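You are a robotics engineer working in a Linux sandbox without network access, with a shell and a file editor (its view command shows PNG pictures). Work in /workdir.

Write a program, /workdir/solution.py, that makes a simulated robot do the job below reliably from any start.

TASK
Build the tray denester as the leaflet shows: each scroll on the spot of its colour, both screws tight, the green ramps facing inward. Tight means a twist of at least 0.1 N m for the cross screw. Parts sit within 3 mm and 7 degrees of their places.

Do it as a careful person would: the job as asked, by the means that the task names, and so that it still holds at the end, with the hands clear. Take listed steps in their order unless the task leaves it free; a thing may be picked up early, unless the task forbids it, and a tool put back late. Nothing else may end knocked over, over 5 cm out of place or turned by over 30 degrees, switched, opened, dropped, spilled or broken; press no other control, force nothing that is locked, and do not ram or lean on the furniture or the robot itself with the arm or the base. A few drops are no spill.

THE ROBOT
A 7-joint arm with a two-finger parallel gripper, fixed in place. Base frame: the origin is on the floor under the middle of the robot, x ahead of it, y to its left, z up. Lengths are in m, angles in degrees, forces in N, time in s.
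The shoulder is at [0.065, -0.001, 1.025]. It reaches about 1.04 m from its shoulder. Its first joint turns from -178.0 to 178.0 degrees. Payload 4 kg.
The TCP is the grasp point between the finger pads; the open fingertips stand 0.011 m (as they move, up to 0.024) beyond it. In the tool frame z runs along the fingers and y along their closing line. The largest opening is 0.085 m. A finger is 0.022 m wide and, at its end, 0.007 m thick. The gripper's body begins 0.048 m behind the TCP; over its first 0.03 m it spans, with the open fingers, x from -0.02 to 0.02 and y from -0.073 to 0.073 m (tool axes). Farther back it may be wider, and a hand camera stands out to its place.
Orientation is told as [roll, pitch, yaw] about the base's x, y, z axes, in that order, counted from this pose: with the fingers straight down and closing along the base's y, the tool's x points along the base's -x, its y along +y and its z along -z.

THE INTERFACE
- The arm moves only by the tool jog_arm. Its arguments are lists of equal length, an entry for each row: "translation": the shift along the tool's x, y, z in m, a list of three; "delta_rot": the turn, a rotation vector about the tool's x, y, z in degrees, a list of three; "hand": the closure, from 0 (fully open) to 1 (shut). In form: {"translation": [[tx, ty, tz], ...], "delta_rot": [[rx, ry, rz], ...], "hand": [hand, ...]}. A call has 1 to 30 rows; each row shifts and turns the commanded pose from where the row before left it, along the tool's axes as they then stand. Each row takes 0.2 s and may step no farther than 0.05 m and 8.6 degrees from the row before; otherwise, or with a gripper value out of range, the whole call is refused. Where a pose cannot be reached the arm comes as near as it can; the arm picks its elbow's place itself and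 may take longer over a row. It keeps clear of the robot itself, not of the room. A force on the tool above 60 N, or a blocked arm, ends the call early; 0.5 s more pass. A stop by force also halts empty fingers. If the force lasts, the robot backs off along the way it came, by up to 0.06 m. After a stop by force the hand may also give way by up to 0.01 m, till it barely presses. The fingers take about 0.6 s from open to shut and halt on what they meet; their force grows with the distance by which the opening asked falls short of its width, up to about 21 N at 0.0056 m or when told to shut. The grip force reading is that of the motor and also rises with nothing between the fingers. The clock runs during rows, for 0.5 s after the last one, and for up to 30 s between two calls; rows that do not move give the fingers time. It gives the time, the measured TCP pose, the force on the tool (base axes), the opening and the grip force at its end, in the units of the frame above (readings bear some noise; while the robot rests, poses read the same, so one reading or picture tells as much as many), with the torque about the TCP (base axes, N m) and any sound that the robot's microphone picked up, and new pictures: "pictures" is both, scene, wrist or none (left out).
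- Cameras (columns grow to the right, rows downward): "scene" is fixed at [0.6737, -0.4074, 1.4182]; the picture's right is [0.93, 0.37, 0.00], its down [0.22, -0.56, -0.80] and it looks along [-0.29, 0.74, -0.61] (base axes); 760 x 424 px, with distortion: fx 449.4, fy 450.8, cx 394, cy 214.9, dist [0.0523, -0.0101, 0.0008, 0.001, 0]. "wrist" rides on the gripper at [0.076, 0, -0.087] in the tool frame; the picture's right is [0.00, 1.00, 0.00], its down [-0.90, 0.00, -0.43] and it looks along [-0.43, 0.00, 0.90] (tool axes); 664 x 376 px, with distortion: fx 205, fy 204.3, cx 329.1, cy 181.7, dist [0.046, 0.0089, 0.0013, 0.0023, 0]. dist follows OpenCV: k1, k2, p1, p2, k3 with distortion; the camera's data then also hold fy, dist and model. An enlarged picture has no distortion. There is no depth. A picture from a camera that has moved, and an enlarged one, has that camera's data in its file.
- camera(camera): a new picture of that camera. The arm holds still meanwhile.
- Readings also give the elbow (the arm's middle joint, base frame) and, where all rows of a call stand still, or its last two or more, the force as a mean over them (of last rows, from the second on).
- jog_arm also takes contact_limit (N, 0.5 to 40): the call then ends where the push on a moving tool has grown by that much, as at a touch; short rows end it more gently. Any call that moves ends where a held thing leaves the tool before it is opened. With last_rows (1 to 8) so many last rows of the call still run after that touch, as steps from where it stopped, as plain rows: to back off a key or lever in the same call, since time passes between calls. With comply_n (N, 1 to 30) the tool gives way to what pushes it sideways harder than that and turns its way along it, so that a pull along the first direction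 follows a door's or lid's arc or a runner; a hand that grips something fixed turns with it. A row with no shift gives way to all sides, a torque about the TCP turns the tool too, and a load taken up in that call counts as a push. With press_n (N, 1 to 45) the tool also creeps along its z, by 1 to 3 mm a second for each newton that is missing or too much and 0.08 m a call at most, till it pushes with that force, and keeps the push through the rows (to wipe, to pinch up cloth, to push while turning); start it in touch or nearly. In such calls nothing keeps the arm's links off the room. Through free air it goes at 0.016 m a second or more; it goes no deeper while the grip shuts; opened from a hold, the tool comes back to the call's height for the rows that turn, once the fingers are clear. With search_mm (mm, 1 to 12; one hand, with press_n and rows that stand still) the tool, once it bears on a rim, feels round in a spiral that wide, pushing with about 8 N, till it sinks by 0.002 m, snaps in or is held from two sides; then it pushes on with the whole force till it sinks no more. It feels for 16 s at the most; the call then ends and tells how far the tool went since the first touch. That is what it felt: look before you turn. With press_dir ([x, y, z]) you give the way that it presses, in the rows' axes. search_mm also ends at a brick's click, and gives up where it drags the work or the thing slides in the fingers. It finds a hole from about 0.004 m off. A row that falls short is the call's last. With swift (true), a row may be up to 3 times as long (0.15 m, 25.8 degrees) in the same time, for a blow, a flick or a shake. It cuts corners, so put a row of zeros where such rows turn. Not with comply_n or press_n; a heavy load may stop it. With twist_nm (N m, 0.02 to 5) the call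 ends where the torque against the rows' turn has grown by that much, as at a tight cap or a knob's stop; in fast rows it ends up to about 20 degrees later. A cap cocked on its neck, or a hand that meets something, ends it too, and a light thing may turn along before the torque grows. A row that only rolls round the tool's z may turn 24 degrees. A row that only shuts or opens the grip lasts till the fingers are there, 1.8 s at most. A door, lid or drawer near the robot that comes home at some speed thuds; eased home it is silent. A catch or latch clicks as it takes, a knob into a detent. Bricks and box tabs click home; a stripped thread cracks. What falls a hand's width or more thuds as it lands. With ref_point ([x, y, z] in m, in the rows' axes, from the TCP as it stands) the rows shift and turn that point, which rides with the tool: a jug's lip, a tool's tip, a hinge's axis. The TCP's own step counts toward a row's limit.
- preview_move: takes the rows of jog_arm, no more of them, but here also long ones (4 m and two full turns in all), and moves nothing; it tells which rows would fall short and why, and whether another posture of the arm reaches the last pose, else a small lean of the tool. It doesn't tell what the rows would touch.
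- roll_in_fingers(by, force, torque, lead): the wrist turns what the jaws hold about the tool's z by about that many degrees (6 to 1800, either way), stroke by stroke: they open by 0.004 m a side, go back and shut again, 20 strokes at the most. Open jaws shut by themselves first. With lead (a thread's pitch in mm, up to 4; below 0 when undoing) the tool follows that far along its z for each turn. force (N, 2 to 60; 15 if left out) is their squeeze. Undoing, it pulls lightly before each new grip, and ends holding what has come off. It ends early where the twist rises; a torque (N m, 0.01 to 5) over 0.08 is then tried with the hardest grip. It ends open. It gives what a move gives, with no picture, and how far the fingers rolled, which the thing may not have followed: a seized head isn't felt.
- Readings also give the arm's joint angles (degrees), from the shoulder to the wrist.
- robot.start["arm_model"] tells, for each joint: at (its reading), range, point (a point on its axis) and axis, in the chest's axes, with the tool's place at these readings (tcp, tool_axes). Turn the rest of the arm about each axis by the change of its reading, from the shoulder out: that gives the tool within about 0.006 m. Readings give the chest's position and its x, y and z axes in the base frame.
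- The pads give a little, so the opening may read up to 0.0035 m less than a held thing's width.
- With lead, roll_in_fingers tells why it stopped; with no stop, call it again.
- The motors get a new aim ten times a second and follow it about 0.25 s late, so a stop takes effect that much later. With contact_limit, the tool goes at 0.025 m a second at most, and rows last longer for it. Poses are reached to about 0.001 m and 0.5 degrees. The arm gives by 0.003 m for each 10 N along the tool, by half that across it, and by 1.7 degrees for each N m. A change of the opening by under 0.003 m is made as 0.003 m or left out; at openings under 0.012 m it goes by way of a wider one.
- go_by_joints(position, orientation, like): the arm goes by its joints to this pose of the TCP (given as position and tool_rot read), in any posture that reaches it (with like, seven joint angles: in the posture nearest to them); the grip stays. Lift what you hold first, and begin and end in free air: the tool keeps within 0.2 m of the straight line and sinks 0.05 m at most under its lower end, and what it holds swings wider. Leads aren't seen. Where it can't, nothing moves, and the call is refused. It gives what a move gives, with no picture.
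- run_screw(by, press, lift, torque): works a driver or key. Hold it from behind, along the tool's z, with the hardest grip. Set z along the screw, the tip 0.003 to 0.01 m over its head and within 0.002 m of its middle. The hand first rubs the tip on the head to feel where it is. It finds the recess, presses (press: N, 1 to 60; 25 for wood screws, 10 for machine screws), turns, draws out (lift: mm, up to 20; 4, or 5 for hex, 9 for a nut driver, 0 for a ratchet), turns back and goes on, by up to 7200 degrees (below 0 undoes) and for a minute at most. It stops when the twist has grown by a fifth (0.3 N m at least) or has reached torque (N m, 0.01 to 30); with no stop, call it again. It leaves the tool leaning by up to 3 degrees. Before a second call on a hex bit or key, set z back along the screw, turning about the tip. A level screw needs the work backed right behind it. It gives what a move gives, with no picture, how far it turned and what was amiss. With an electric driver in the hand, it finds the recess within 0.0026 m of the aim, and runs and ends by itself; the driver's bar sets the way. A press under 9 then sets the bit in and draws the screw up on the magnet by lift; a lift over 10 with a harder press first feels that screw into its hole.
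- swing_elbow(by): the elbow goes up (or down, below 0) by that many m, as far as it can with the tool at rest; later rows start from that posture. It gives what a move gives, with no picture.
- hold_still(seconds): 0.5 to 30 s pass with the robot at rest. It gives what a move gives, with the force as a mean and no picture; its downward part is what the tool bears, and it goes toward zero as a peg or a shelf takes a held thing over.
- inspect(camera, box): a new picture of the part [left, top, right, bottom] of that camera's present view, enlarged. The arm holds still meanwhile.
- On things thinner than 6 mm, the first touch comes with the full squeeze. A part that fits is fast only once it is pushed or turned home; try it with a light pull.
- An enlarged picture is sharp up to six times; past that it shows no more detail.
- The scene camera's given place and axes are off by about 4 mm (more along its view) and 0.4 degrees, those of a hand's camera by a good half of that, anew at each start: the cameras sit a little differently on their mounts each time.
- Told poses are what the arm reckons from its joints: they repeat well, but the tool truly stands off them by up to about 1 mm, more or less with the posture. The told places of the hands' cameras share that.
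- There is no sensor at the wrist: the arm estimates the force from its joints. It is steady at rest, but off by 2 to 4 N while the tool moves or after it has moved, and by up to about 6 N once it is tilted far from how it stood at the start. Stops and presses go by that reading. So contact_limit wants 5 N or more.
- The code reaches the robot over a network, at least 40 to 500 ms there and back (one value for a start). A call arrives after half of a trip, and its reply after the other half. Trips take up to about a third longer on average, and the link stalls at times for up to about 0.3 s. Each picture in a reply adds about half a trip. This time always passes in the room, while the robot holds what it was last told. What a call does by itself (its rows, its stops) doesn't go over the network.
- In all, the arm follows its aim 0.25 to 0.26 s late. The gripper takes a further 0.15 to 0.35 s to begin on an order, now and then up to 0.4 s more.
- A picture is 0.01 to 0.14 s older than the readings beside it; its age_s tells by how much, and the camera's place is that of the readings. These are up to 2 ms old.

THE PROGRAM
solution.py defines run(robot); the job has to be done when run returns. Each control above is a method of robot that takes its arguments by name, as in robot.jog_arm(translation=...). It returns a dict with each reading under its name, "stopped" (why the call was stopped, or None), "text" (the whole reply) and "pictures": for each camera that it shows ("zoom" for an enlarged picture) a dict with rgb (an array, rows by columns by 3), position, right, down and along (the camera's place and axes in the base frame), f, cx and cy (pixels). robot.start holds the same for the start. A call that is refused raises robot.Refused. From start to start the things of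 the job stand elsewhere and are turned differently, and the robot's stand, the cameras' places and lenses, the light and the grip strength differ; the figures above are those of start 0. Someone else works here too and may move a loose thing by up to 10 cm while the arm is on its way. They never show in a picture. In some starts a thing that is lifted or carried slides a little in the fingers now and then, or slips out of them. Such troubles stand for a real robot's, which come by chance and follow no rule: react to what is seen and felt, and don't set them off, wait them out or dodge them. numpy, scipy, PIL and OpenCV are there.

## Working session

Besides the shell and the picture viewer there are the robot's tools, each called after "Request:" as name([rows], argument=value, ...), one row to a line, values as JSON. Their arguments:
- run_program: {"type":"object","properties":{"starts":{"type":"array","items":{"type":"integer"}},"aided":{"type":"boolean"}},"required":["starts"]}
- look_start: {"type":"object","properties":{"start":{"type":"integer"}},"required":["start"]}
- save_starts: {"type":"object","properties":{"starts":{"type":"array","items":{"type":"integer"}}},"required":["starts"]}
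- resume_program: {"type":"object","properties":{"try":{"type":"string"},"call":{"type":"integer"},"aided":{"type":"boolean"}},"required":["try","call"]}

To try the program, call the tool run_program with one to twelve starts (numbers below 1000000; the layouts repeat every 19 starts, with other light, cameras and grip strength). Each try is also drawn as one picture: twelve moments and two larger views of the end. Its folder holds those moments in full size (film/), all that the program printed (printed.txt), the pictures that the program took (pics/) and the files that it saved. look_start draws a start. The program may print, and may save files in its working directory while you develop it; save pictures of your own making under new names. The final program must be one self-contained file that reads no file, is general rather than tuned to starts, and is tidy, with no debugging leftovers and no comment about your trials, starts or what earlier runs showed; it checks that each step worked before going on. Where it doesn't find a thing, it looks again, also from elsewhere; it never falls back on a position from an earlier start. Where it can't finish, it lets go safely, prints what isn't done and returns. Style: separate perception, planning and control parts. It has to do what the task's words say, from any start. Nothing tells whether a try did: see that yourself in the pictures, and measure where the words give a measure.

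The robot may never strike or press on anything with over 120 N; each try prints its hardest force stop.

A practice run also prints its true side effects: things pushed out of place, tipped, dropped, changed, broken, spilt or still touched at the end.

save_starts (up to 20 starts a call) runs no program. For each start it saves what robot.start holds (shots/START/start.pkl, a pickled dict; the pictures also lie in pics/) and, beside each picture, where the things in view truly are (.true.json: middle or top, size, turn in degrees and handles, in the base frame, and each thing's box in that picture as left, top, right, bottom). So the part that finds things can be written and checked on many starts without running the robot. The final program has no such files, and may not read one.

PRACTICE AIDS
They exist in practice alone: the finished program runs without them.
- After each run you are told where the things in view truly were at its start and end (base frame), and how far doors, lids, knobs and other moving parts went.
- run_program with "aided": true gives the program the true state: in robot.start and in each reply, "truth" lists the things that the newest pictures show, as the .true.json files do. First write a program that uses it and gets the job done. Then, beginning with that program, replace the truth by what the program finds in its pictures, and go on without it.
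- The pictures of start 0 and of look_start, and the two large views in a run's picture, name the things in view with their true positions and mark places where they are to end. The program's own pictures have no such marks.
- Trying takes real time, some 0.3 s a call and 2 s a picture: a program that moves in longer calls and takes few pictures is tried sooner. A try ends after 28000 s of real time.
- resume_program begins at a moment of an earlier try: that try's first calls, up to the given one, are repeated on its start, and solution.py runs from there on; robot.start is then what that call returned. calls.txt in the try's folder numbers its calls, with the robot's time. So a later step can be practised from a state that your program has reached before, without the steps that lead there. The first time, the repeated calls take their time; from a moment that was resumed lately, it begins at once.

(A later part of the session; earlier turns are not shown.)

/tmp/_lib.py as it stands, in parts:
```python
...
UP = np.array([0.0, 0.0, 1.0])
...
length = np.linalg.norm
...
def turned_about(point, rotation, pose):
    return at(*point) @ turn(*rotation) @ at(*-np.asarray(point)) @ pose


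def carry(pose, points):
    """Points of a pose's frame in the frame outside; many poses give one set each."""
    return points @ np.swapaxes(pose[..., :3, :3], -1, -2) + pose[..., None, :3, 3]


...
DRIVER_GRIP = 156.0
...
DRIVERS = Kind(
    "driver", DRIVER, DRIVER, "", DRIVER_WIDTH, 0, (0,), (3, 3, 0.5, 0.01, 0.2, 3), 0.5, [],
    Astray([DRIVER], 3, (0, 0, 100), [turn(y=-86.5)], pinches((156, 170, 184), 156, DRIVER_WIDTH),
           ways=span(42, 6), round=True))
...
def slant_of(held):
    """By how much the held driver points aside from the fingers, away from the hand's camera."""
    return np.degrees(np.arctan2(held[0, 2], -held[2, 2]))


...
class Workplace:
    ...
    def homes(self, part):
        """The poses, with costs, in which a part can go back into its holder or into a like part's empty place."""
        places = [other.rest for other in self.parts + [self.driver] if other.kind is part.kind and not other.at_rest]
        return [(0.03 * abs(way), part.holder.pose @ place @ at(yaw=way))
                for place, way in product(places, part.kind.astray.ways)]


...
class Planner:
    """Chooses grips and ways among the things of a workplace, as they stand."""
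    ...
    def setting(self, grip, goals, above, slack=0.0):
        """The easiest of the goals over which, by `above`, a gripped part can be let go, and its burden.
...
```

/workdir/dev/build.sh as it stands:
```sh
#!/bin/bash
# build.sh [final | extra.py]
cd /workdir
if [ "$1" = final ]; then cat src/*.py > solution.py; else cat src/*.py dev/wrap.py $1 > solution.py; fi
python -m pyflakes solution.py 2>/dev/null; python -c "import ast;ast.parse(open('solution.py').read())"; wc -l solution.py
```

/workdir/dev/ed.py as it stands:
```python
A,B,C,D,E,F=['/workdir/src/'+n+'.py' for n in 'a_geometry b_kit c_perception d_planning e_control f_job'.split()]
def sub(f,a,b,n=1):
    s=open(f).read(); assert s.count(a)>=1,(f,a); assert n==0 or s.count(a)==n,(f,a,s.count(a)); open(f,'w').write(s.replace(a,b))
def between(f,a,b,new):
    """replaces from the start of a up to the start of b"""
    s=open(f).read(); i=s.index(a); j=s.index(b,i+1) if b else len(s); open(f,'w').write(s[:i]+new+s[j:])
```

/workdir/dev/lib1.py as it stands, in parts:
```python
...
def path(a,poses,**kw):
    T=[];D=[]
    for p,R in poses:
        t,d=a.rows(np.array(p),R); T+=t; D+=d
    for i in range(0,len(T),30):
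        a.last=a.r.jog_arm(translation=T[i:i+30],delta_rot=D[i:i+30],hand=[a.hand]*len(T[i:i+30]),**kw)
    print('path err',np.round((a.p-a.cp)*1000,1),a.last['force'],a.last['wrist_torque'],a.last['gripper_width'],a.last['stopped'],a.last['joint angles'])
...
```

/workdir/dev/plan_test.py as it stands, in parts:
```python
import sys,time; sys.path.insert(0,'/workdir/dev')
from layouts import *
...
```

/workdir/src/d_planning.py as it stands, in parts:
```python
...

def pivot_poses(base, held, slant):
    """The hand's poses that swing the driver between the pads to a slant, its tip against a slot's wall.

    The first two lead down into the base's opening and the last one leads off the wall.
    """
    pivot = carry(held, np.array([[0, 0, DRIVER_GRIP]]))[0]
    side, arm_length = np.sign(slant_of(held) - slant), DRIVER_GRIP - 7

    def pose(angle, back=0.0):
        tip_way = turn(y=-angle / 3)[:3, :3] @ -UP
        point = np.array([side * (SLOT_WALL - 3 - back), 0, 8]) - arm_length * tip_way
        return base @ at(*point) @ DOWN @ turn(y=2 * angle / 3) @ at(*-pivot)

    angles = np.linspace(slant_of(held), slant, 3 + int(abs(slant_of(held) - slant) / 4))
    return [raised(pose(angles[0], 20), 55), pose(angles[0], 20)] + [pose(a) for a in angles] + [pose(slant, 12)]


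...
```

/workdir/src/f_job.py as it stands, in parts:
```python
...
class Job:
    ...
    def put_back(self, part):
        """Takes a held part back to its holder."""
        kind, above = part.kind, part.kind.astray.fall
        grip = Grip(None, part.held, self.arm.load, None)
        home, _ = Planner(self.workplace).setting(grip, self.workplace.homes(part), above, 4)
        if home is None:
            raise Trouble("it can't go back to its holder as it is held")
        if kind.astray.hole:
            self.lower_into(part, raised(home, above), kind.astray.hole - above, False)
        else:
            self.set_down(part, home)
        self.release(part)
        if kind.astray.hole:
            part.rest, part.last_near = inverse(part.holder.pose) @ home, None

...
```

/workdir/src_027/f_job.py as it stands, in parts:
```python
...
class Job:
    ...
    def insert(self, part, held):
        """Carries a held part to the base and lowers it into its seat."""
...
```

```bash
cd /workdir; awk '/== PART 15/{f=1} f' runs/030_start20/log.txt | cut -c1-200 | grep -v "Tz" | head -150
```

```text
== PART 15 driver call 208
209 t654  open_to<find [591.5, 60.4, 896.9] [0.3, 0.3, -9.9] w45.2 F [1.1, -0.1, 0.9] j [49, 81, -35, 69, -169]   
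210 t660  go<travel [664.8, -300.5, 979.2] [0.3, 5.0, 153.3] w45.2 F [-0.3, -1.3, 0.1] j [12, 36, -9, 86, 3]   
   fit sight DRIVER pic 58 sup 0.83 d [1.8, -2.8, -0.0, -0.0, 0.0, 4.1] at [776.0, -180.8, 746.5]
   fit sight DRIVER pic 58 sup 0.25 d [-0.2, 1.8, -0.0, -0.0, -0.0, -2.4] at [619.6, -452.1, 746.5]
   fit sight DRIVER pic 58 sup 0.22 d [-1.6, 5.8, 0.0, -0.0, -0.0, 1.6] at [814.8, -113.5, 746.5]
   fit sight DRIVER pic 58 sup 0.28 d [-14.0, 9.7, 0.0, 0.0, -0.0, 6.6] at [696.9, -386.8, 746.5]
212 t663  open_to<pick [664.7, -300.4, 979.2] [0.3, 5.0, 153.3] w45.2 F [-0.3, -1.3, 0.1] j [12, 36, -9, 86, 3]   
213 t668  go<travel [705.0, -319.9, 837.1] [-2.8, 0.0, 63.3] w45.2 F [-0.3, 0.6, -0.6] j [20, 27, -19, 82, -85]   
   fit look_at DRIVER pic 59 sup 0.52 d [-0.9, 1.4, -0.4, -0.0, 0.2, 0.2] at [773.7, -180.9, 745.6]
215 t670  go<move [703.4, -320.4, 802.6] [-2.8, 0.0, 63.8] w45.2 F [0.3, -0.2, 1.3] j [19, 31, -19, 77, -83]   
216 t673  feel<grasp [703.9, -320.3, 766.2] [-2.8, 0.0, 63.7] w45.2 F [-0.1, 0.8, 0.9] j [19, 33, -19, 73, -83]   
217 t675  open_to<close_on [703.9, -320.5, 766.9] [-2.9, 0.0, 63.7] w33.1 F [-0.4, 1.0, 1.0] j [19, 33, -19, 73, -83]   
218 t677  go<move [703.4, -320.5, 784.6] [-2.9, 0.1, 63.8] w32.8 F [-0.3, 0.0, -0.9] j [19, 33, -19, 75, -83]   
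219 t680  go<_t [694.8, -250.7, 812.9] [-3.5, -8.4, 99.8] w0.0 F [1.1, 0.1, 1.1] j [12, 37, -20, 79, -48] STOP stopped in row 9: the held thing left the tool; the commanded pose is now the measured on
>> The driver: it has slipped from the fingers.
221 t683  go<move [694.4, -251.8, 853.1] [-3.6, -8.4, 99.7] w0.0 F [0.5, 0.7, 1.7] j [12, 34, -20, 84, -49]   
222 t685  open_to<search [694.2, -251.0, 852.3] [-3.5, -8.5, 99.7] w85.3 F [0.0, 0.9, 1.3] j [12, 34, -20, 84, -49]   
223 t692  go<travel [507.5, 388.9, 982.9] [-0.2, -0.1, -139.2] w85.3 F [-0.1, -0.1, 1.1] j [-12, 55, 8, 82, -4]   
   fit sight BOARD pic 60 sup 0.96 d [-0.2, -0.0, -0.0, 0.0, 0.0, -0.0] at [527.7, 405.6, 739.9]
   fit sight BOARD pic 60 sup 0.13 d [-8.3, -13.2, 0.0, 0.0, 0.0, 2.4] at [462.4, 481.6, 739.9]
   fit sight BOARD pic 60 sup 0.44 d [-12.1, 0.7, -0.0, 0.0, -0.0, -0.0] at [533.6, 315.5, 739.9]
225 t700  go<travel [540.2, -278.3, 982.5] [-0.1, -0.2, 150.3] w85.3 F [0.3, 1.0, 1.2] j [10, 67, -6, 77, 5]   
   fit sight BOARD pic 61 sup 0.99 d [-0.4, -2.8, -0.0, 0.0, 0.0, 0.4] at [562.0, -290.7, 739.9]
227 t707  go<travel [645.9, -239.5, 953.8] [0.0, 0.0, 47.7] w85.3 F [0.6, 0.4, 0.8] j [31, 47, -24, 86, -98]   
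229 t712  go<travel [721.7, -206.3, 953.3] [0.2, 0.0, 162.4] w85.3 F [1.1, -0.9, 1.1] j [13, 9, -12, 103, 1]   
231 t718  go<travel [678.0, -135.8, 953.7] [0.0, -0.1, -82.2] w85.3 F [-0.3, 0.1, 0.1] j [-3, 46, 2, 83, 109]   
   REC driver pic 62 r140 0.81 [703, -219, 750] ax[-0.03, -1.0, 0.05] off5 ; 0.81 [703, -219, 751] ax[-0.02, -1.0, 0.04] off4
233 t747  go<travel [670.1, -201.2, 953.3] [-0.1, -0.1, 158.0] w85.3 F [0.1, -0.4, 2.3] j [18, 43, -14, 86, 3]   
234 t752  go<travel [661.6, -262.4, 953.7] [-0.2, -0.1, 46.3] w85.3 F [1.0, 1.2, 0.2] j [38, 38, -31, 91, -98]   
235 t754 swing_elbow lift_elbow<travel<_t [661.6, -262.4, 953.6] [-0.1, -0.1, 46.3] w85.3 F [0.5, 1.2, 1.1] j [37, 38, -30, 91, -98]   
237 t760  go<travel [715.4, -223.8, 953.9] [0.2, 0.1, 161.1] w85.3 F [-1.1, 0.2, -0.6] j [20, 11, -19, 103, 2]   
239 t766  go<travel [697.4, -160.0, 953.6] [0.0, -0.1, -84.0] w85.3 F [-0.5, -0.2, 0.7] j [7, 36, -6, 89, 112]   
   REC driver pic 65 r62 0.79 [703, -220, 751] ax[-0.03, -1.0, 0.04] off5 ; 0.79 [703, -220, 751] ax[-0.03, -1.0, 0.06] off5
241 t786  open_to<pick [697.4, -160.0, 953.6] [0.0, -0.1, -84.0] w45.2 F [-0.4, -0.2, 0.7] j [7, 36, -6, 89, 112]   
242 t791  go<travel [700.2, -226.3, 953.6] [-0.6, 0.1, 167.5] w45.2 F [-0.1, 0.1, 0.6] j [21, 24, -19, 96, 11]   
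243 t795  go<travel [701.3, -273.7, 832.5] [-0.1, -1.1, 88.3] w45.2 F [0.2, 0.8, -0.3] j [28, 31, -27, 84, -60]   
   fit look_at DRIVER pic 68 sup 0.58 d [0.5, 0.8, -0.0, -0.0, 0.3, 0.0] at [705.0, -117.6, 745.1]
245 t797  go<move [701.3, -273.3, 799.0] [-0.2, -0.7, 88.3] w45.2 F [1.1, -0.8, 1.4] j [27, 35, -27, 79, -59]   
246 t801  feel<grasp [700.7, -273.6, 761.9] [-0.1, -0.7, 88.3] w45.2 F [-0.8, -1.5, -0.2] j [27, 37, -27, 75, -58]   
247 t803  open_to<close_on [701.1, -273.5, 763.2] [-0.1, -0.5, 88.3] w33.1 F [-0.7, -1.9, 2.4] j [27, 37, -27, 75, -58]   
248 t804  go<move [701.3, -273.5, 780.2] [0.0, -0.5, 88.2] w33.1 F [-0.3, -1.0, -0.8] j [27, 36, -27, 77, -59]   
249 t809  go<travel [675.8, -77.0, 834.6] [-32.4, 5.1, -172.4] w31.9 F [0.5, 0.5, -1.6] j [-2, 50, -28, 80, 38]   
250 t814  go<travel [655.4, 79.5, 969.0] [-0.4, 57.9, -90.2] w31.9 F [-0.3, 2.3, -0.2] j [-32, 60, -30, 79, 108]   
251 t816  go<move [655.5, 79.9, 914.1] [-0.4, 57.9, -90.2] w31.9 F [1.6, 1.7, -0.5] j [-30, 63, -30, 75, 113]   
252 t818  go<move [655.3, 59.5, 913.9] [-0.1, 57.9, -89.9] w31.9 F [1.2, 2.5, -1.3] j [-30, 61, -29, 77, 114]   
253 t824  swing_driver<use_driver [655.2, 7.3, 937.1] [0.2, -0.3, -89.9] w31.6 F [0.1, -0.3, -0.8] j [-6, 61, 5, 74, 86]   
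254 t826  go<move [655.4, 7.6, 999.3] [0.1, -0.1, -89.8] w31.6 F [-0.6, -1.3, -1.6] j [-7, 53, 4, 84, 86]   
255 t827  go<swing [718.8, 42.7, 995.8] [0.1, -0.2, -89.8] w31.6 F [-0.1, -1.3, 0.1] j [-6, 25, 5, 98, 85]   
   fit look_at_tip BIT pic 69 sup 0.76 d [4.2, -0.3, -0.0, 0.0, -0.0, -0.0] at [719.6, 37.9, 829.5]
257 t829  go<move [719.0, 45.5, 992.9] [-0.1, 0.3, -89.8] w31.6 F [0.9, -0.2, -0.6] j [-6, 25, 4, 97, 85]   
258 t831  feel<gauge [718.2, 45.0, 983.2] [-0.1, 0.3, -89.9] w31.6 F [-0.6, -0.8, 0.1] j [-6, 28, 5, 95, 84] STOP stopped in row 7: the force on the tool changed by as much as was asked; the commanded
   fit look_at_tip BIT pic 70 sup 0.96 d [0.1, 0.1, -0.0, 0.0, -0.0, 0.0] at [718.5, 41.6, 814.9]
   fit gauge SCREW pic 70 sup 1.00 d [0.7, -0.1, 0.0, 0.0, -0.0, -0.0] at [718.9, 59.9, 800.4]
260 t834  go<move [719.0, 44.5, 997.4] [-0.1, 0.9, -89.9] w31.6 F [1.1, 0.4, -0.5] j [-6, 24, 4, 99, 85]   
261 t836  go<swing [717.0, 61.3, 995.2] [0.2, 0.5, -45.1] w31.6 F [0.2, 0.2, 0.1] j [-11, 24, 9, 98, 127]   
262 t837  go<move [716.9, 61.0, 995.4] [0.1, 0.6, -44.9] w31.6 F [0.0, 0.2, -0.8] j [-11, 24, 9, 99, 127]   
263 t839  feel<drive [716.4, 61.7, 986.1] [0.1, 0.6, -44.7] w31.6 F [-0.4, -0.3, 0.4] j [-12, 27, 9, 96, 127] STOP stopped in row 6: the force on the tool changed by as much as was asked; the commande
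264 t840  drive<<genexpr> [716.0, 61.7, 986.1] [0.2, 0.5, -44.7] w31.6 F [-0.9, -0.3, 6.6] j [-12, 28, 9, 96, 127]   
265 t847  drive<<genexpr> [717.3, 57.2, 984.4] [0.0, 0.2, 55.3] w31.6 F [0.2, 0.0, 4.5] j [23, 29, -19, 97, -123]   
266 t849  go<move [717.9, 57.5, 995.5] [-0.1, 0.3, 54.8] w31.6 F [0.1, -0.2, 0.3] j [23, 25, -19, 99, -125]   
267 t854  go<swing [716.8, 59.6, 995.2] [0.1, -0.3, -171.5] w31.6 F [-0.1, -0.7, -1.4] j [5, 25, -4, 99, 4]   
268 t858  go<swing [716.3, 62.2, 994.9] [-0.4, 0.4, -45.1] w31.6 F [0.2, 1.0, -0.8] j [-10, 24, 8, 99, 127]   
269 t859  go<move [716.4, 62.1, 995.0] [-0.3, 0.4, -45.1] w31.6 F [0.3, 0.9, -1.1] j [-10, 24, 8, 99, 127]   
270 t862  feel<drive [716.7, 62.0, 985.5] [-0.1, 0.6, -45.1] w31.6 F [-0.4, 1.3, -0.1] j [-10, 27, 8, 97, 127] STOP stopped in row 6: the force on the tool changed by as much as was asked; the command
271 t863  drive<<genexpr> [716.5, 62.2, 985.5] [0.0, 0.5, -45.1] w31.6 F [-1.2, 1.2, 6.2] j [-10, 27, 8, 96, 127]   
272 t870  drive<<genexpr> [717.2, 57.8, 983.8] [-0.2, 0.3, 55.3] w31.6 F [0.6, 0.9, 4.7] j [24, 29, -19, 96, -123]   
273 t872  go<move [717.3, 58.0, 994.7] [-0.1, 0.5, 55.2] w31.6 F [-1.2, -0.4, -0.6] j [24, 25, -20, 99, -124]   
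274 t876  go<swing [716.5, 60.1, 994.8] [-0.1, -0.1, -171.2] w31.6 F [0.3, 0.2, -1.1] j [6, 26, -5, 98, 5]   
275 t880  go<swing [716.9, 61.8, 995.3] [0.3, 0.5, -44.9] w31.6 F [1.1, 0.6, 0.1] j [-10, 25, 7, 98, 127]   
276 t881  go<move [716.8, 61.7, 994.8] [0.2, 0.5, -45.1] w31.6 F [1.1, 0.7, 0.1] j [-9, 25, 7, 98, 127]   
277 t884  feel<drive [715.8, 61.6, 984.5] [0.2, 0.4, -45.1] w31.6 F [0.5, 0.2, 1.0] j [-10, 28, 7, 95, 127] STOP stopped in row 6: the force on the tool changed by as much as was asked; the commanded 
278 t885  drive<<genexpr> [716.8, 61.9, 984.7] [0.0, 0.6, -45.1] w31.6 F [-0.7, 0.8, 7.4] j [-10, 27, 7, 96, 127]   
279 t892  drive<<genexpr> [716.8, 57.9, 983.1] [-0.4, 0.3, 55.2] w31.6 F [-0.4, 0.2, 3.6] j [25, 30, -20, 96, -123]   
280 t894  go<move [717.0, 57.4, 995.9] [-0.2, 0.5, 55.1] w31.6 F [-0.1, 0.8, -1.5] j [25, 26, -20, 99, -124]   
281 t900  go<swing [717.9, 46.6, 998.2] [-0.2, 0.4, -90.0] w31.6 F [-0.2, 0.0, -0.9] j [0, 24, 0, 99, 86]   
   fit look_at_tip BIT pic 71 sup 0.82 d [-1.6, 0.3, -0.0, 0.0, -0.0, 0.0] at [718.2, 45.1, 829.9]
283 t902  go<move [717.8, 44.5, 995.8] [-0.2, 0.5, -90.1] w31.6 F [-0.5, -0.1, -0.7] j [0, 25, 0, 98, 86]   
284 t905  feel<gauge [717.5, 44.9, 980.2] [-0.2, 0.4, -90.1] w31.6 F [-0.3, 0.5, 0.0] j [0, 29, 0, 95, 86] STOP stopped in row 8: the force on the tool changed by as much as was asked; the commanded p
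   fit look_at_tip BIT pic 72 sup 0.93 d [0.6, 0.0, -0.0, 0.0, 0.0, 0.0] at [717.8, 42.8, 814.9]
   fit gauge SCREW pic 72 sup 0.99 d [0.1, 0.2, 0.0, -0.0, -0.0, -0.0] at [719.2, 60.4, 800.4]
286 t907  go<move [718.3, 45.1, 994.8] [-0.1, 0.5, -90.1] w31.6 F [0.5, 0.8, -0.4] j [0, 25, 0, 98, 86]   
287 t910  go<swing [716.9, 62.2, 992.5] [0.0, 0.3, -44.9] w31.6 F [0.3, -1.0, -0.2] j [-6, 25, 5, 98, 128]   
288 t911  go<move [717.0, 62.0, 992.0] [0.0, 0.4, -45.0] w31.6 F [0.3, -0.9, -0.3] j [-6, 25, 5, 98, 128]   
289 t913  feel<drive [716.1, 62.2, 984.1] [0.0, 0.4, -45.0] w31.6 F [-0.7, -0.8, -1.1] j [-7, 28, 5, 96, 128] STOP stopped in row 6: the force on the tool changed by as much as was asked; the commande
290 t914  drive<<genexpr> [716.2, 61.7, 983.9] [0.2, 0.5, -45.0] w31.6 F [-1.8, -0.4, 5.6] j [-7, 28, 5, 96, 128]   
291 t921  drive<<genexpr> [718.2, 58.6, 982.6] [-0.2, 0.8, 55.0] w31.6 F [-0.2, -1.1, 4.8] j [27, 28, -22, 97, -123]   
292 t923  go<move [718.6, 58.7, 991.8] [-0.2, 0.7, 55.0] w31.6 F [-0.3, -0.5, -0.8] j [27, 25, -22, 99, -124]   
293 t927  go<swing [717.9, 61.3, 991.4] [0.2, -0.2, -171.4] w31.6 F [-0.3, 0.4, -1.1] j [12, 26, -10, 98, 6]   
294 t932  go<swing [716.9, 62.7, 992.5] [-0.1, 0.2, -45.0] w31.6 F [0.2, 0.7, -0.5] j [-5, 25, 4, 98, 128]   
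295 t933  go<move [717.3, 61.8, 992.0] [-0.1, 0.2, -45.1] w31.6 F [-0.4, 0.4, -0.4] j [-5, 25, 4, 98, 128]   
296 t935  feel<drive [716.8, 62.0, 984.2] [-0.1, 0.3, -45.1] w31.6 F [-0.2, 0.3, 0.2] j [-5, 27, 4, 96, 128] STOP stopped in row 6: the force on the tool changed by as much as was asked; the commanded
297 t936  drive<<genexpr> [716.3, 62.4, 983.4] [-0.1, 0.4, -44.7] w31.6 F [-1.4, 0.2, 5.9] j [-5, 27, 4, 96, 128]   
298 t943  drive<<genexpr> [718.1, 58.3, 981.5] [-0.1, 0.7, 55.0] w31.6 F [0.3, -1.9, 4.5] j [28, 28, -23, 98, -123]   
299 t945  go<move [718.4, 59.8, 991.9] [0.1, 0.4, 55.3] w31.6 F [-0.8, 0.8, -1.4] j [28, 25, -23, 100, -123]   
300 t950  go<swing [718.2, 61.5, 992.5] [0.2, -0.4, -171.1] w31.6 F [1.4, -0.7, -0.7] j [13, 24, -10, 99, 6]   
301 t954  go<swing [717.1, 63.4, 991.7] [-0.1, 0.6, -44.9] w31.6 F [-0.3, -0.8, -1.1] j [-4, 25, 3, 98, 128]   
302 t955  go<move [717.3, 62.1, 992.3] [-0.1, 0.6, -45.1] w31.6 F [-0.4, -0.9, -0.3] j [-4, 24, 3, 98, 128]   
303 t957  feel<drive [716.6, 62.1, 982.7] [-0.1, 0.5, -45.1] w31.6 F [-0.8, -0.7, 0.5] j [-4, 27, 3, 96, 128] STOP stopped in row 6: the force on the tool changed by as much as was asked; the commande
304 t958  drive<<genexpr> [716.6, 62.3, 982.7] [-0.1, 0.5, -44.6] w31.6 F [-1.4, -0.4, 6.5] j [-4, 27, 3, 96, 129]   
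305 t965  drive<<genexpr> [719.1, 58.2, 981.1] [-0.1, 0.7, 78.5] w31.6 F [-1.0, 0.1, 0.2] j [27, 29, -21, 96, -100] STOP stopped in row 28: the torque grew by the amount asked; the commanded pose is n
306 t966  drive<<genexpr> [719.3, 57.2, 981.3] [0.0, 0.4, 78.5] w31.6 F [-1.3, -1.1, 4.8] j [26, 28, -21, 97, -99]   
311 t973  drive<<genexpr> [718.6, 57.9, 981.2] [-0.2, 0.6, 73.4] w31.6 F [-2.3, -0.6, 5.5] j [27, 29, -22, 96, -104]   
316 t980  drive<<genexpr> [718.5, 57.5, 981.2] [-0.1, 0.4, 67.3] w31.6 F [-1.7, -0.4, 5.3] j [28, 29, -23, 97, -110]   
321 t986  drive<<genexpr> [718.5, 58.4, 981.2] [-0.1, 0.7, 61.3] w31.6 F [-0.9, 0.0, 5.1] j [29, 28, -23, 97, -116]   
326 t993  drive<<genexpr> [718.1, 58.0, 981.2] [-0.1, 0.5, 55.5] w31.6 F [-0.3, -1.6, 3.4] j [29, 29, -24, 97, -122]   
331 t1000  drive<<genexpr> [718.4, 58.0, 981.2] [-0.1, 0.5, 58.5] w31.6 F [-0.9, -0.5, 3.4] j [29, 28, -23, 97, -119]   
332 t1002  go<move [718.7, 58.5, 991.9] [-0.1, 0.4, 58.5] w31.6 F [-0.5, -1.5, -1.5] j [29, 26, -23, 99, -120]   
333 t1008  go<swing [590.3, 44.5, 995.4] [0.1, 0.3, -89.8] w31.6 F [0.2, -0.3, 0.0] j [-13, 70, 7, 76, 80]   
   fit look_at_tip BIT pic 73 sup 0.93 d [-5.9, -0.4, -0.0, 0.0, -0.0, -0.0] at [591.1, 48.0, 830.1]
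335 t1010  go<move [590.8, 40.2, 993.1] [-0.2, -0.4, -89.9] w31.6 F [0.9, -1.0, -0.2] j [-13, 70, 7, 76, 80]   
336 t1013  feel<gauge [590.8, 40.2, 976.0] [-0.2, -0.4, -89.9] w31.6 F [0.4, -0.6, 2.3] j [-13, 72, 8, 74, 79] STOP stopped in row 8: the force on the tool changed by as much as was asked; the command
   fit look_at_tip BIT pic 74 sup 0.97 d [-1.1, -0.1, -0.0, 0.0, 0.0, 0.0] at [590.7, 42.8, 814.9]
   fit gauge SCREW pic 74 sup 0.94 d [0.3, 0.4, 0.0, 0.0, -0.0, -0.0] at [591.4, 60.1, 800.4]
338 t1015  go<move [590.5, 40.0, 990.5] [-0.2, -0.3, -89.9] w31.6 F [0.0, 0.4, 0.3] j [-13, 71, 7, 76, 80]   
339 t1017  go<swing [592.8, 58.1, 987.1] [-0.1, -0.4, -43.5] w31.6 F [0.7, -0.4, -1.4] j [-24, 70, 14, 76, 119]   
340 t1018  go<move [593.0, 58.4, 988.1] [-0.1, -0.4, -43.6] w31.6 F [1.0, -0.4, -1.3] j [-24, 70, 14, 76, 119]   
341 t1020  feel<drive [592.8, 58.8, 980.6] [-0.1, -0.3, -43.6] w31.6 F [-0.6, -0.7, 0.2] j [-24, 71, 14, 75, 119] STOP stopped in row 6: the force on the tool changed by as much as was asked; the comm
342 t1022  drive<<genexpr> [593.1, 58.4, 980.6] [0.0, -0.1, -43.6] w31.6 F [-1.7, -0.4, 7.9] j [-24, 71, 14, 75, 119]   
343 t1028  drive<<genexpr> [592.9, 61.9, 979.6] [0.2, -0.4, 56.8] w31.6 F [-3.2, -1.1, 6.7] j [36, 73, -22, 77, -113]   
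344 t1030  go<move [593.5, 62.3, 988.2] [-0.1, -0.8, 56.3] w31.6 F [-0.5, -0.5, 0.0] j [37, 72, -21, 77, -113]   
345 t1035  go<swing [593.6, 60.0, 987.7] [-0.1, 0.4, -169.8] w31.6 F [-0.1, 0.0, 0.0] j [4, 71, -2, 75, 6]   
346 t1039  go<swing [593.7, 58.0, 987.9] [0.0, -0.3, -43.6] w31.6 F [-0.4, -0.8, -1.1] j [-23, 70, 14, 76, 119]   
347 t1040  go<move [593.7, 58.1, 987.9] [0.0, -0.3, -43.8] w31.6 F [-0.4, -0.7, -1.2] j [-23, 70, 14, 76, 119]   
348 t1042  feel<drive [592.9, 58.6, 979.8] [0.0, -0.3, -43.7] w31.6 F [-0.2, -0.8, -0.6] j [-23, 71, 14, 75, 119] STOP stopped in row 6: the force on the tool changed by as much as was asked; the comm
349 t1043  drive<<genexpr> [593.0, 58.7, 979.7] [-0.1, -0.3, -43.7] w31.6 F [-1.2, -1.1, 7.4] j [-23, 71, 14, 75, 119]   
350 t1050  drive<<genexpr> [592.6, 62.1, 979.0] [0.1, -0.5, 56.5] w31.6 F [-2.4, 0.0, 7.1] j [37, 73, -22, 77, -113]   
351 t1052  go<move [592.8, 62.0, 987.7] [-0.3, -0.7, 56.5] w31.6 F [0.3, 0.3, -0.6] j [38, 73, -22, 77, -113]   
352 t1057  go<swing [592.9, 60.4, 987.2] [-0.1, 0.4, -170.1] w31.6 F [-1.2, 0.4, -0.3] j [5, 71, -3, 74, 6]   
353 t1061  go<swing [593.5, 57.9, 987.1] [0.1, -0.5, -43.7] w31.6 F [-0.3, -0.8, -0.8] j [-22, 71, 13, 75, 120]   
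354 t1062  go<move [593.1, 58.2, 988.0] [0.1, -0.6, -43.6] w31.6 F [-0.6, -0.4, -0.4] j [-22, 71, 13, 76, 120]   
355 t1064  feel<drive [592.8, 58.8, 980.1] [-0.1, -0.4, -43.6] w31.6 F [-0.2, -0.8, 0.2] j [-22, 71, 13, 75, 120] STOP stopped in row 6: the force on the tool changed by as much as was asked; the comm
356 t1065  drive<<genexpr> [593.0, 58.7, 980.1] [-0.1, -0.4, -43.5] w31.6 F [-2.0, -0.5, 7.4] j [-22, 71, 13, 75, 120]   
357 t1072  drive<<genexpr> [593.5, 63.2, 978.4] [0.1, -0.1, 56.3] w31.6 F [-0.3, 0.4, 4.8] j [39, 72, -23, 77, -113]   
358 t1074  go<move [593.3, 61.9, 988.5] [-0.1, -0.3, 56.2] w31.6 F [-0.4, 0.0, -2.1] j [39, 72, -22, 78, -113]   
359 t1081  go<swing [591.5, 39.8, 991.0] [0.1, -0.5, -89.9] w31.3 F [-1.2, -0.1, -0.8] j [-10, 71, 6, 75, 81]   
   fit look_at_tip BIT pic 75 sup 0.93 d [2.4, -0.1, 0.0, -0.0, -0.0, -0.0] at [592.2, 39.7, 829.9]
361 t1083  go<move [591.2, 41.2, 988.4] [0.0, -0.1, -90.0] w31.3 F [-0.9, -0.6, -0.5] j [-10, 71, 6, 75, 81]   
362 t1086  feel<gauge [591.1, 41.9, 970.5] [0.0, 0.0, -90.0] w31.3 F [0.0, -0.8, 0.3] j [-10, 73, 6, 72, 80] STOP stopped in row 8: the force on the tool changed by as much as was asked; the commanded
   fit look_at_tip BIT pic 76 sup 0.97 d [-1.7, -0.1, -0.0, 0.0, 0.0, 0.0] at [591.4, 44.9, 814.9]
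   fit gauge SCREW pic 76 sup 0.94 d [-0.2, 0.5, 0.0, 0.0, 0.0, -0.0] at [591.5, 60.5, 800.4]
364 t1088  go<move [591.0, 41.7, 984.5] [0.0, 0.0, -90.0] w31.3 F [1.9, -0.5, -0.3] j [-10, 72, 6, 74, 80]   
365 t1091  go<swing [592.3, 59.2, 983.4] [-0.2, -0.3, -43.6] w31.3 F [-0.5, 0.1, 0.1] j [-22, 71, 13, 75, 120]   
366 t1093  go<move [592.5, 59.4, 982.5] [-0.2, -0.3, -43.6] w31.3 F [0.0, -0.1, -0.1] j [-22, 71, 13, 75, 120]   
367 t1095  feel<drive [593.0, 59.2, 972.8] [-0.2, -0.2, -43.6] w31.3 F [0.1, -0.5, 1.9] j [-22, 72, 13, 74, 120] STOP stopped in row 6: the force on the tool changed by as much as was asked; the comma
368 t1096  drive<<genexpr> [593.3, 59.0, 972.8] [-0.2, -0.1, -43.5] w31.3 F [-0.7, -0.4, 9.8] j [-22, 72, 13, 74, 120]   
369 t1103  drive<<genexpr> [593.4, 61.7, 971.9] [0.4, -0.1, 56.7] w31.3 F [-2.9, -1.0, 6.5] j [39, 73, -23, 77, -112]   
370 t1105  go<move [593.4, 62.4, 982.9] [0.0, -0.6, 56.2] w31.3 F [-0.5, -1.1, -1.5] j [39, 73, -23, 77, -112]   
371 t1110  go<swing [593.3, 60.3, 981.9] [0.2, 0.1, -169.8] w31.3 F [-0.6, 0.3, -0.3] j [6, 71, -3, 74, 6]   
372 t1114  go<swing [593.3, 58.1, 981.9] [0.0, -0.5, -43.7] w31.3 F [-0.8, 1.6, -1.0] j [-22, 71, 13, 75, 120]   
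```

```bash
cd /workdir; awk '/^372 t/{f=1} f' runs/030_start20/log.txt | cut -c1-180 | grep -v "Tz" | head -90
```

```text
372 t1114  go<swing [593.3, 58.1, 981.9] [0.0, -0.5, -43.7] w31.3 F [-0.8, 1.6, -1.0] j [-22, 71, 13, 75, 120]   
373 t1115  go<move [593.4, 58.5, 982.4] [0.0, -0.5, -43.8] w31.3 F [-0.9, 1.9, -1.1] j [-22, 71, 13, 75, 120]   
374 t1118  feel<drive [593.1, 58.9, 973.0] [-0.1, 0.0, -43.7] w31.3 F [-0.6, 2.4, 0.4] j [-22, 72, 13, 74, 120] STOP stopped in row 6: the force on the tool changed by as much as w
375 t1119  drive<<genexpr> [593.0, 59.0, 973.0] [-0.1, -0.1, -43.7] w31.3 F [-1.8, 2.1, 7.7] j [-22, 72, 13, 74, 120]   
376 t1126  drive<<genexpr> [592.9, 61.4, 971.5] [0.3, -0.4, 56.4] w31.3 F [-3.5, 0.4, 4.8] j [39, 74, -24, 76, -111]   
377 t1127  go<move [593.6, 61.8, 983.0] [-0.1, -0.5, 56.4] w31.3 F [0.0, 0.2, -1.9] j [39, 73, -23, 77, -112]   
378 t1132  go<swing [593.5, 59.5, 982.4] [0.1, 0.4, -169.7] w31.3 F [-1.1, 0.1, -0.2] j [7, 72, -4, 74, 7]   
379 t1136  go<swing [593.7, 57.7, 981.9] [0.0, -0.3, -43.5] w31.3 F [-1.1, 0.7, -1.4] j [-21, 71, 13, 75, 120]   
380 t1137  go<move [592.7, 59.3, 983.1] [0.0, -0.3, -43.6] w31.3 F [0.0, -0.8, -1.9] j [-21, 71, 12, 75, 120]   
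381 t1140  feel<drive [592.6, 59.0, 972.3] [0.0, -0.3, -43.6] w31.3 F [-0.4, -0.9, 0.2] j [-21, 72, 13, 73, 120] STOP stopped in row 6: the force on the tool changed by as much as 
382 t1141  drive<<genexpr> [592.7, 59.1, 972.3] [-0.1, -0.3, -43.6] w31.3 F [-1.5, -1.1, 7.8] j [-21, 72, 13, 73, 120]   
383 t1145  drive<<genexpr> [589.5, 60.8, 971.4] [0.3, -0.6, -154.7] w31.3 F [-0.1, -0.5, -0.3] j [4, 73, -2, 73, 20] STOP stopped in row 14: the torque grew by the amount asked; th
384 t1146  drive<<genexpr> [589.7, 60.3, 971.3] [0.1, -0.6, -154.7] w31.3 F [-1.6, -0.1, 6.3] j [4, 73, -2, 73, 20]   
389 t1152  drive<<genexpr> [589.9, 60.1, 971.3] [0.0, -0.6, -160.2] w31.3 F [-1.5, -1.3, 7.4] j [5, 73, -3, 73, 15]   
394 t1159  drive<<genexpr> [589.7, 60.0, 971.3] [-0.1, -0.5, -165.9] w31.3 F [-1.5, -1.3, 8.1] j [6, 73, -3, 73, 10]   
399 t1166  drive<<genexpr> [589.7, 60.4, 971.3] [0.0, -0.5, -171.9] w31.3 F [-0.8, -1.9, 8.0] j [8, 73, -4, 73, 5]   
404 t1173  drive<<genexpr> [590.0, 60.2, 971.3] [0.0, -0.5, -169.1] w31.3 F [-0.8, -0.9, 6.3] j [7, 73, -4, 73, 7]   
405 t1175  go<move [590.0, 60.6, 982.6] [0.1, -0.5, -169.0] w31.3 F [-0.2, 0.1, -1.4] j [7, 72, -4, 75, 7]   
406 t1178  go<swing [655.8, 101.2, 980.5] [-0.1, 0.0, -90.0] w31.3 F [-1.4, 0.3, -0.6] j [-10, 52, 7, 83, 76]   
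407 t1180  go<move [655.6, 101.3, 926.0] [0.0, 0.0, -90.1] w31.3 F [-0.6, -0.6, 0.4] j [-10, 59, 8, 74, 75]   
408 t1182  go<move [655.4, 121.6, 925.6] [0.0, 0.0, -90.1] w31.3 F [0.2, 0.6, -1.1] j [-10, 58, 8, 75, 73]   
409 t1188  swing_driver<use_driver [655.7, 182.1, 907.2] [0.2, 58.0, -89.7] w31.3 F [-1.3, 2.2, 0.1] j [-39, 69, -26, 61, 108]   
410 t1191  go<move [655.9, 182.8, 968.0] [0.3, 57.7, -89.6] w31.3 F [-1.1, 2.7, -0.6] j [-40, 67, -27, 65, 103]   
>> The driver: it can't go back to its holder as it is held.
412 t1195  go<move [655.8, 182.9, 1008.2] [0.5, 57.6, -89.5] w31.3 F [0.6, 1.0, -0.7] j [-40, 65, -27, 69, 99]   
>> The driver: it can't go back to its holder as it is held.
414 t1203  feel<recover [655.5, 183.3, 924.3] [0.3, 57.7, -89.6] w31.3 F [-0.1, 1.7, -0.4] j [-40, 69, -26, 62, 106]   
415 t1208  feel<recover [655.4, 183.5, 871.7] [-0.2, 57.5, -90.0] w31.3 F [-0.2, 0.8, 0.2] j [-39, 70, -25, 58, 109] STOP stopped in row 20: the force on the tool changed by as muc
416 t1209  open_to<recover [655.5, 183.6, 872.0] [-0.1, 57.5, -90.0] w44.4 F [0.3, 1.9, 1.0] j [-39, 70, -25, 58, 109]   
417 t1211  go<move [656.1, 183.4, 912.0] [-0.1, 57.5, -89.9] w44.4 F [-1.0, 1.2, -0.9] j [-40, 69, -25, 61, 106]   
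418 t1213  open_to<search [656.1, 183.4, 911.7] [-0.1, 57.5, -90.0] w84.7 F [-0.9, 1.2, -0.9] j [-40, 69, -25, 61, 106]   
419 t1218  go<travel [508.1, 388.8, 984.0] [0.1, 0.2, -139.1] w85.3 F [-1.0, -0.2, -0.6] j [-2, 56, 1, 81, -1]   
   fit sight BOARD pic 77 sup 0.96 d [-0.3, -0.5, -0.0, 0.0, 0.0, 0.0] at [527.2, 405.6, 739.9]
   fit sight BOARD pic 77 sup 0.48 d [-13.6, 0.3, -0.0, 0.0, 0.0, -0.0] at [533.1, 316.9, 739.9]
   fit sight BOARD pic 77 sup 0.13 d [-8.9, -13.7, 0.0, 0.0, 0.0, 2.7] at [461.7, 481.2, 739.9]
421 t1226  go<travel [539.1, -278.3, 981.4] [0.1, -0.1, 150.0] w85.3 F [-0.5, 0.5, 0.6] j [20, 67, -12, 77, 8]   
   fit sight BOARD pic 78 sup 0.99 d [-0.1, -3.1, -0.0, 0.0, -0.0, 0.0] at [561.7, -291.0, 739.9]
423 t1232  go<travel [645.8, 98.8, 954.5] [0.0, -0.1, 79.8] w85.3 F [-1.4, 0.1, 0.6] j [34, 60, -24, 80, -94]   
425 t1237  go<travel [714.8, 172.9, 954.7] [-0.2, 0.0, -165.3] w85.3 F [0.0, -0.2, 0.9] j [10, 25, -9, 95, 2]   
427 t1243  go<travel [617.9, 203.2, 954.8] [0.1, 0.1, -50.4] w85.3 F [0.8, -0.2, 0.7] j [-10, 59, 7, 77, 105]   
   REC driver pic 79 r140 0.81 [658, 131, 791] ax[0.04, 0.89, 0.45] off5 ; 0.81 [658, 131, 791] ax[0.04, 0.89, 0.45] off4
429 t1270  go<travel [632.6, 135.7, 955.2] [-0.4, 0.2, -170.2] w85.3 F [0.3, -0.8, 0.1] j [17, 61, -12, 77, 4]   
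430 t1275  go<travel [645.4, 72.1, 954.6] [-0.2, -0.3, 77.2] w85.3 F [-1.4, 0.2, 1.1] j [42, 62, -29, 81, -91]   
431 t1276 swing_elbow lift_elbow<travel<_t [645.6, 71.9, 954.8] [-0.1, -0.3, 77.3] w85.3 F [-0.3, -0.7, 1.3] j [25, 61, -17, 78, -98]   
433 t1282  go<travel [717.4, 142.4, 954.6] [-0.2, -0.2, -167.8] w84.7 F [-1.1, 0.2, -0.4] j [2, 27, -2, 94, 0]   
435 t1288  go<travel [622.2, 178.4, 955.0] [0.0, 0.0, -52.6] w85.3 F [0.2, -0.3, 0.2] j [-21, 60, 15, 78, 100]   
   REC driver pic 82 r62 0.81 [658, 131, 791] ax[0.04, 0.89, 0.44] off4 ; 0.81 [658, 131, 791] ax[0.04, 0.89, 0.45] off4
   PLAN driver home w32/45 lean21 base-rel [20, -1, -24, -1, -64, -2]
437 t1311  open_to<retrieve [622.2, 178.4, 955.0] [0.0, 0.0, -52.6] w45.2 F [0.2, -0.4, 0.3] j [-21, 60, 15, 78, 100]   
438 t1314  go<travel [658.3, 175.7, 872.2] [10.5, 17.7, -89.1] w44.7 F [0.3, -0.5, 0.4] j [-20, 79, -1, 43, 79]   
439 t1316  go<move [658.6, 176.8, 862.7] [10.5, 17.7, -89.1] w44.7 F [0.1, -1.1, -0.2] j [-20, 80, -1, 42, 79]   
440 t1319  feel<grasp [658.3, 176.3, 826.8] [10.4, 17.7, -89.1] w45.2 F [0.1, 0.4, -0.9] j [-20, 81, 0, 38, 80]   
441 t1321  open_to<close_on [658.6, 176.3, 827.4] [10.5, 17.7, -89.1] w35.1 F [0.1, 0.5, -0.8] j [-20, 81, 0, 38, 80]   
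442 t1323  open_to<grasp [658.5, 176.3, 827.3] [10.5, 17.7, -89.1] w44.4 F [0.1, 0.5, -0.9] j [-20, 81, 0, 38, 80]   
>> The driver: the fingers didn't close on it.
444 t1326  go<move [658.1, 176.3, 867.4] [10.5, 17.7, -89.1] w44.4 F [0.7, 1.5, 0.8] j [-21, 79, 0, 43, 79]   
445 t1328  open_to<search [658.1, 176.3, 867.4] [10.5, 17.7, -89.1] w85.3 F [0.6, 1.6, 0.7] j [-21, 79, 0, 43, 79]   
446 t1332  go<travel [509.7, 388.9, 983.3] [-0.2, 0.1, -139.2] w85.3 F [0.1, 0.5, 1.3] j [-3, 55, 1, 81, -1]   
   fit sight BOARD pic 85 sup 0.95 d [-0.4, -0.2, -0.0, 0.0, 0.0, -0.1] at [527.5, 405.7, 739.9]
   fit sight BOARD pic 85 sup 0.13 d [-8.8, -8.3, 0.0, 0.0, 0.0, 5.5] at [463.2, 486.5, 739.9]
   fit sight BOARD pic 85 sup 0.48 d [-13.5, 0.5, -0.0, 0.0, -0.0, -0.1] at [533.3, 316.8, 739.9]
448 t1340  go<travel [539.7, -278.5, 982.1] [0.1, -0.1, 149.9] w85.3 F [-0.5, 0.0, -1.4] j [19, 67, -12, 77, 8]   
   fit sight BOARD pic 86 sup 0.98 d [-0.1, -3.2, -0.0, 0.0, -0.0, 0.2] at [561.6, -291.0, 739.9]
450 t1346  go<travel [645.9, 72.5, 953.8] [0.3, 0.0, 77.2] w85.3 F [-0.1, -0.3, 0.2] j [34, 61, -24, 80, -94]   
452 t1352  go<travel [717.3, 143.6, 953.8] [0.1, 0.0, -167.7] w85.3 F [0.4, -1.5, 0.8] j [10, 28, -8, 93, 2]   
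454 t1357  go<travel [622.4, 178.6, 954.3] [0.0, 0.0, -52.8] w85.3 F [-0.7, 0.3, 0.3] j [-11, 60, 8, 77, 104]   
   REC driver pic 87 r140 0.82 [658, 131, 792] ax[0.04, 0.89, 0.45] off4 ; 0.82 [658, 131, 792] ax[0.04, 0.89, 0.45] off4
456 t1382  go<travel [634.7, 124.3, 954.3] [-0.1, 0.1, -171.6] w85.3 F [-0.5, -0.5, 0.1] j [15, 61, -10, 77, 3]   
457 t1386  go<travel [645.3, 72.5, 953.7] [0.2, -0.1, 77.4] w85.3 F [-0.4, -0.5, 0.1] j [40, 61, -28, 81, -92]   
458 t1388 swing_elbow lift_elbow<travel<_t [645.4, 72.4, 953.8] [0.1, -0.1, 77.4] w85.3 F [-0.7, 0.2, 0.1] j [24, 61, -16, 78, -99]   
460 t1394  go<travel [717.0, 143.2, 954.1] [-0.1, 0.0, -167.7] w85.3 F [-0.6, 0.2, 0.0] j [1, 27, -1, 93, 0]   
462 t1400  go<travel [622.4, 179.0, 954.2] [-0.1, -0.1, -52.6] w85.3 F [-0.5, 1.1, 0.3] j [-21, 60, 15, 78, 100]   
   REC driver pic 90 r62 0.82 [658, 131, 791] ax[0.04, 0.89, 0.45] off4 ; 0.81 [658, 130, 791] ax[0.04, 0.9, 0.44] off4
   PLAN driver home w32/45 lean21 base-rel [20, -1, -25, -1, -63, -2]
464 t1422  open_to<retrieve [622.4, 179.0, 954.2] [-0.1, -0.1, -52.6] w45.2 F [-0.4, 1.1, 0.3] j [-21, 60, 15, 78, 100]   
465 t1427  go<travel [644.0, 176.7, 959.3] [-10.5, -2.9, -170.7] w45.2 F [0.8, -0.6, 0.6] j [0, 51, -10, 84, -1]   
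466 t1432  go<travel [662.2, 175.3, 872.5] [10.7, -18.0, 84.2] w45.2 F [0.5, -0.3, 0.2] j [13, 50, -31, 83, -90]   
467 t1433  go<move [662.8, 175.0, 863.1] [10.7, -18.0, 84.3] w45.2 F [0.6, -1.2, -0.9] j [13, 50, -31, 82, -90]   
468 t1436  feel<grasp [661.9, 175.4, 827.8] [10.7, -18.0, 84.2] w45.2 F [1.0, 0.2, -0.5] j [13, 53, -31, 78, -88]   
469 t1438  open_to<close_on [661.9, 175.7, 828.1] [10.4, -17.6, 84.3] w32.8 F [0.8, 0.4, -0.2] j [13, 53, -31, 77, -88]   
470 t1440  go<move [662.4, 175.7, 845.7] [10.4, -17.6, 84.3] w32.8 F [1.0, -0.1, -1.4] j [13, 52, -31, 79, -89]   
471 t1445  go<travel [672.8, -73.2, 837.3] [-9.6, -4.8, 163.2] w31.9 F [0.5, 0.0, -1.2] j [1, 57, -11, 71, 0]   
472 t1450  go<travel [704.0, -322.4, 801.4] [3.1, 5.4, -120.3] w31.9 F [0.0, -0.1, -1.0] j [-11, 31, 5, 75, 86]   
473 t1454  feel<set_down [703.9, -321.5, 769.3] [3.3, 5.8, -120.0] w31.9 F [0.7, 0.0, 1.3] j [-11, 34, 5, 71, 86] STOP stopped in row 14: the force on the tool changed by as much a
474 t1455  open_to<release [703.2, -321.8, 769.2] [3.0, 5.3, -120.1] w42.0 F [-0.2, 0.1, 0.6] j [-11, 33, 5, 71, 86]   
475 t1458  go<move [703.8, -321.9, 824.3] [3.0, 5.4, -120.1] w42.0 F [0.0, 0.2, 0.9] j [-11, 29, 5, 78, 86]   
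476 t1460  open_to<search [703.8, -322.1, 823.9] [3.0, 5.4, -120.1] w84.7 F [0.0, 0.1, 1.0] j [-11, 29, 5, 78, 86]   
477 t1464  go<travel [606.5, 33.0, 955.4] [1.3, 2.6, -129.9] w84.7 F [-0.5, 0.3, 0.7] j [-10, 75, 5, 67, 42]   
478 t1468  go<travel [509.9, 388.6, 983.3] [0.1, 0.2, -139.0] w84.7 F [0.0, -2.1, -0.9] j [-8, 55, 6, 81, -3]   
   fit sight BOARD pic 93 sup 0.95 d [-0.3, -0.1, -0.0, 0.0, 0.0, 0.0] at [527.6, 405.6, 739.9]
```

```bash
cd /workdir; cat > /tmp/e1.py <<'EOF'
import sys; sys.path.insert(0,'/workdir/dev')
from ed import *
sub(D,'''def pivot_poses(base, held, slant):''','''def pivot_of(held):
    """The point of the held driver's axis that lies between the pads."""
    tip, axis = held[:3, 3], held[:3, 2]
    return tip + axis * ((13 * UP - tip) @ axis)


def pivot_poses(base, held, slant):''')
sub(D,'''    pivot = carry(held, np.array([[0, 0, DRIVER_GRIP]]))[0]
    side, arm_length = np.sign(slant_of(held) - slant), DRIVER_GRIP - 7
''','''    pivot = pivot_of(held)
    side, arm_length = np.sign(slant_of(held) - slant), length(pivot - held[:3, 3]) - 7
''')
sub(F,'''        pivot = carry(held, np.array([[0, 0, DRIVER_GRIP]]))[0]
        driver.held = turned_about(pivot, (0, slant_of(held) - slant, 0), held)
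''','''        driver.held = turned_about(pivot_of(held), (0, slant_of(held) - slant, 0), held)
''')
sub(F,'''        home, _ = Planner(self.workplace).setting(grip, self.workplace.homes(part), above, 4)
''','''        home, _ = Planner(self.workplace).setting(grip, self.workplace.homes(part), above, 10 if kind is DRIVERS else 4)
''')
EOF
python /tmp/e1.py; dev/build.sh "dev/x_trace.py"; cat dev/plan_test.py | head -40; time python dev/plan_test.py 0 1 2 3 4 5 6 7 8 9 10 11 12 13 14 15 16 17 18 2>&1 | cut -c1-250 | tail -40
```

```text
2222 solution.py
import sys,time; sys.path.insert(0,'/workdir/dev')
from layouts import *
for s in map(int,sys.argv[1:]):
    w=place(s); out=[]; t=time.time()
    for p in w.parts:
        if p.kind is GUIDES and p is w.parts[8]:
            d=w.driver; pl=Planner(w,d); g=pl.driver_grip(w.pose_of(d))
            out.append('DRV '+('NONE' if g is None else 'l%.0f c%.0f s%.0f'%(pl.lack(g.tool,g.opening),pl.burden(g.tool,40,g.opening),slant_of(g.held))))
        pl=Planner(w,p); pose=w.pose_of(p); g=pl.upright_grip(p,pose)
        if g is None: out.append(p.kind.name[:5]+' NONE'); p.placed=True; continue
        lack=min(length((pose@h-g.tool)[:3]) for h,_ in p.kind.grips)
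        c=pl.burden(g.tool,HOVER,g.opening); p.held=g.held; pl=Planner(w); seat,c2=pl.seating(p,g.held)
        if lack>0.5 or c>20 or c2>20 or g.opening-g.width<12: out.append('%s l%.0f g%.0f c%.0f/%.0f'%(p.kind.name.split()[-1][:3],lack,g.opening-g.width,c,c2))
        p.held=None; p.placed=True
    print(s,'%.0fs'%(time.time()-t),' | '.join(out),flush=True)
0 2s DRV l0 c3 s87
1 2s DRV l0 c4 s80
2 2s DRV l0 c3 s86
3 2s DRV l0 c4 s86
4 2s DRV l0 c3 s86
5 2s DRV l0 c4 s87
6 2s DRV l0 c3 s87
7 2s DRV l0 c3 s86
8 2s DRV l0 c4 s69
9 2s DRV l0 c4 s86
10 2s DRV l0 c4 s86
11 2s DRV l0 c3 s75
12 2s DRV l0 c4 s81
13 2s DRV l0 c3 s86
14 2s DRV l0 c3 s86
15 2s DRV l0 c7 s74
16 2s DRV l0 c3 s86
17 2s DRV l0 c3 s86
18 2s DRV l0 c3 s63
real	0m37.175s
user	0m35.978s
sys	0m1.398s
```

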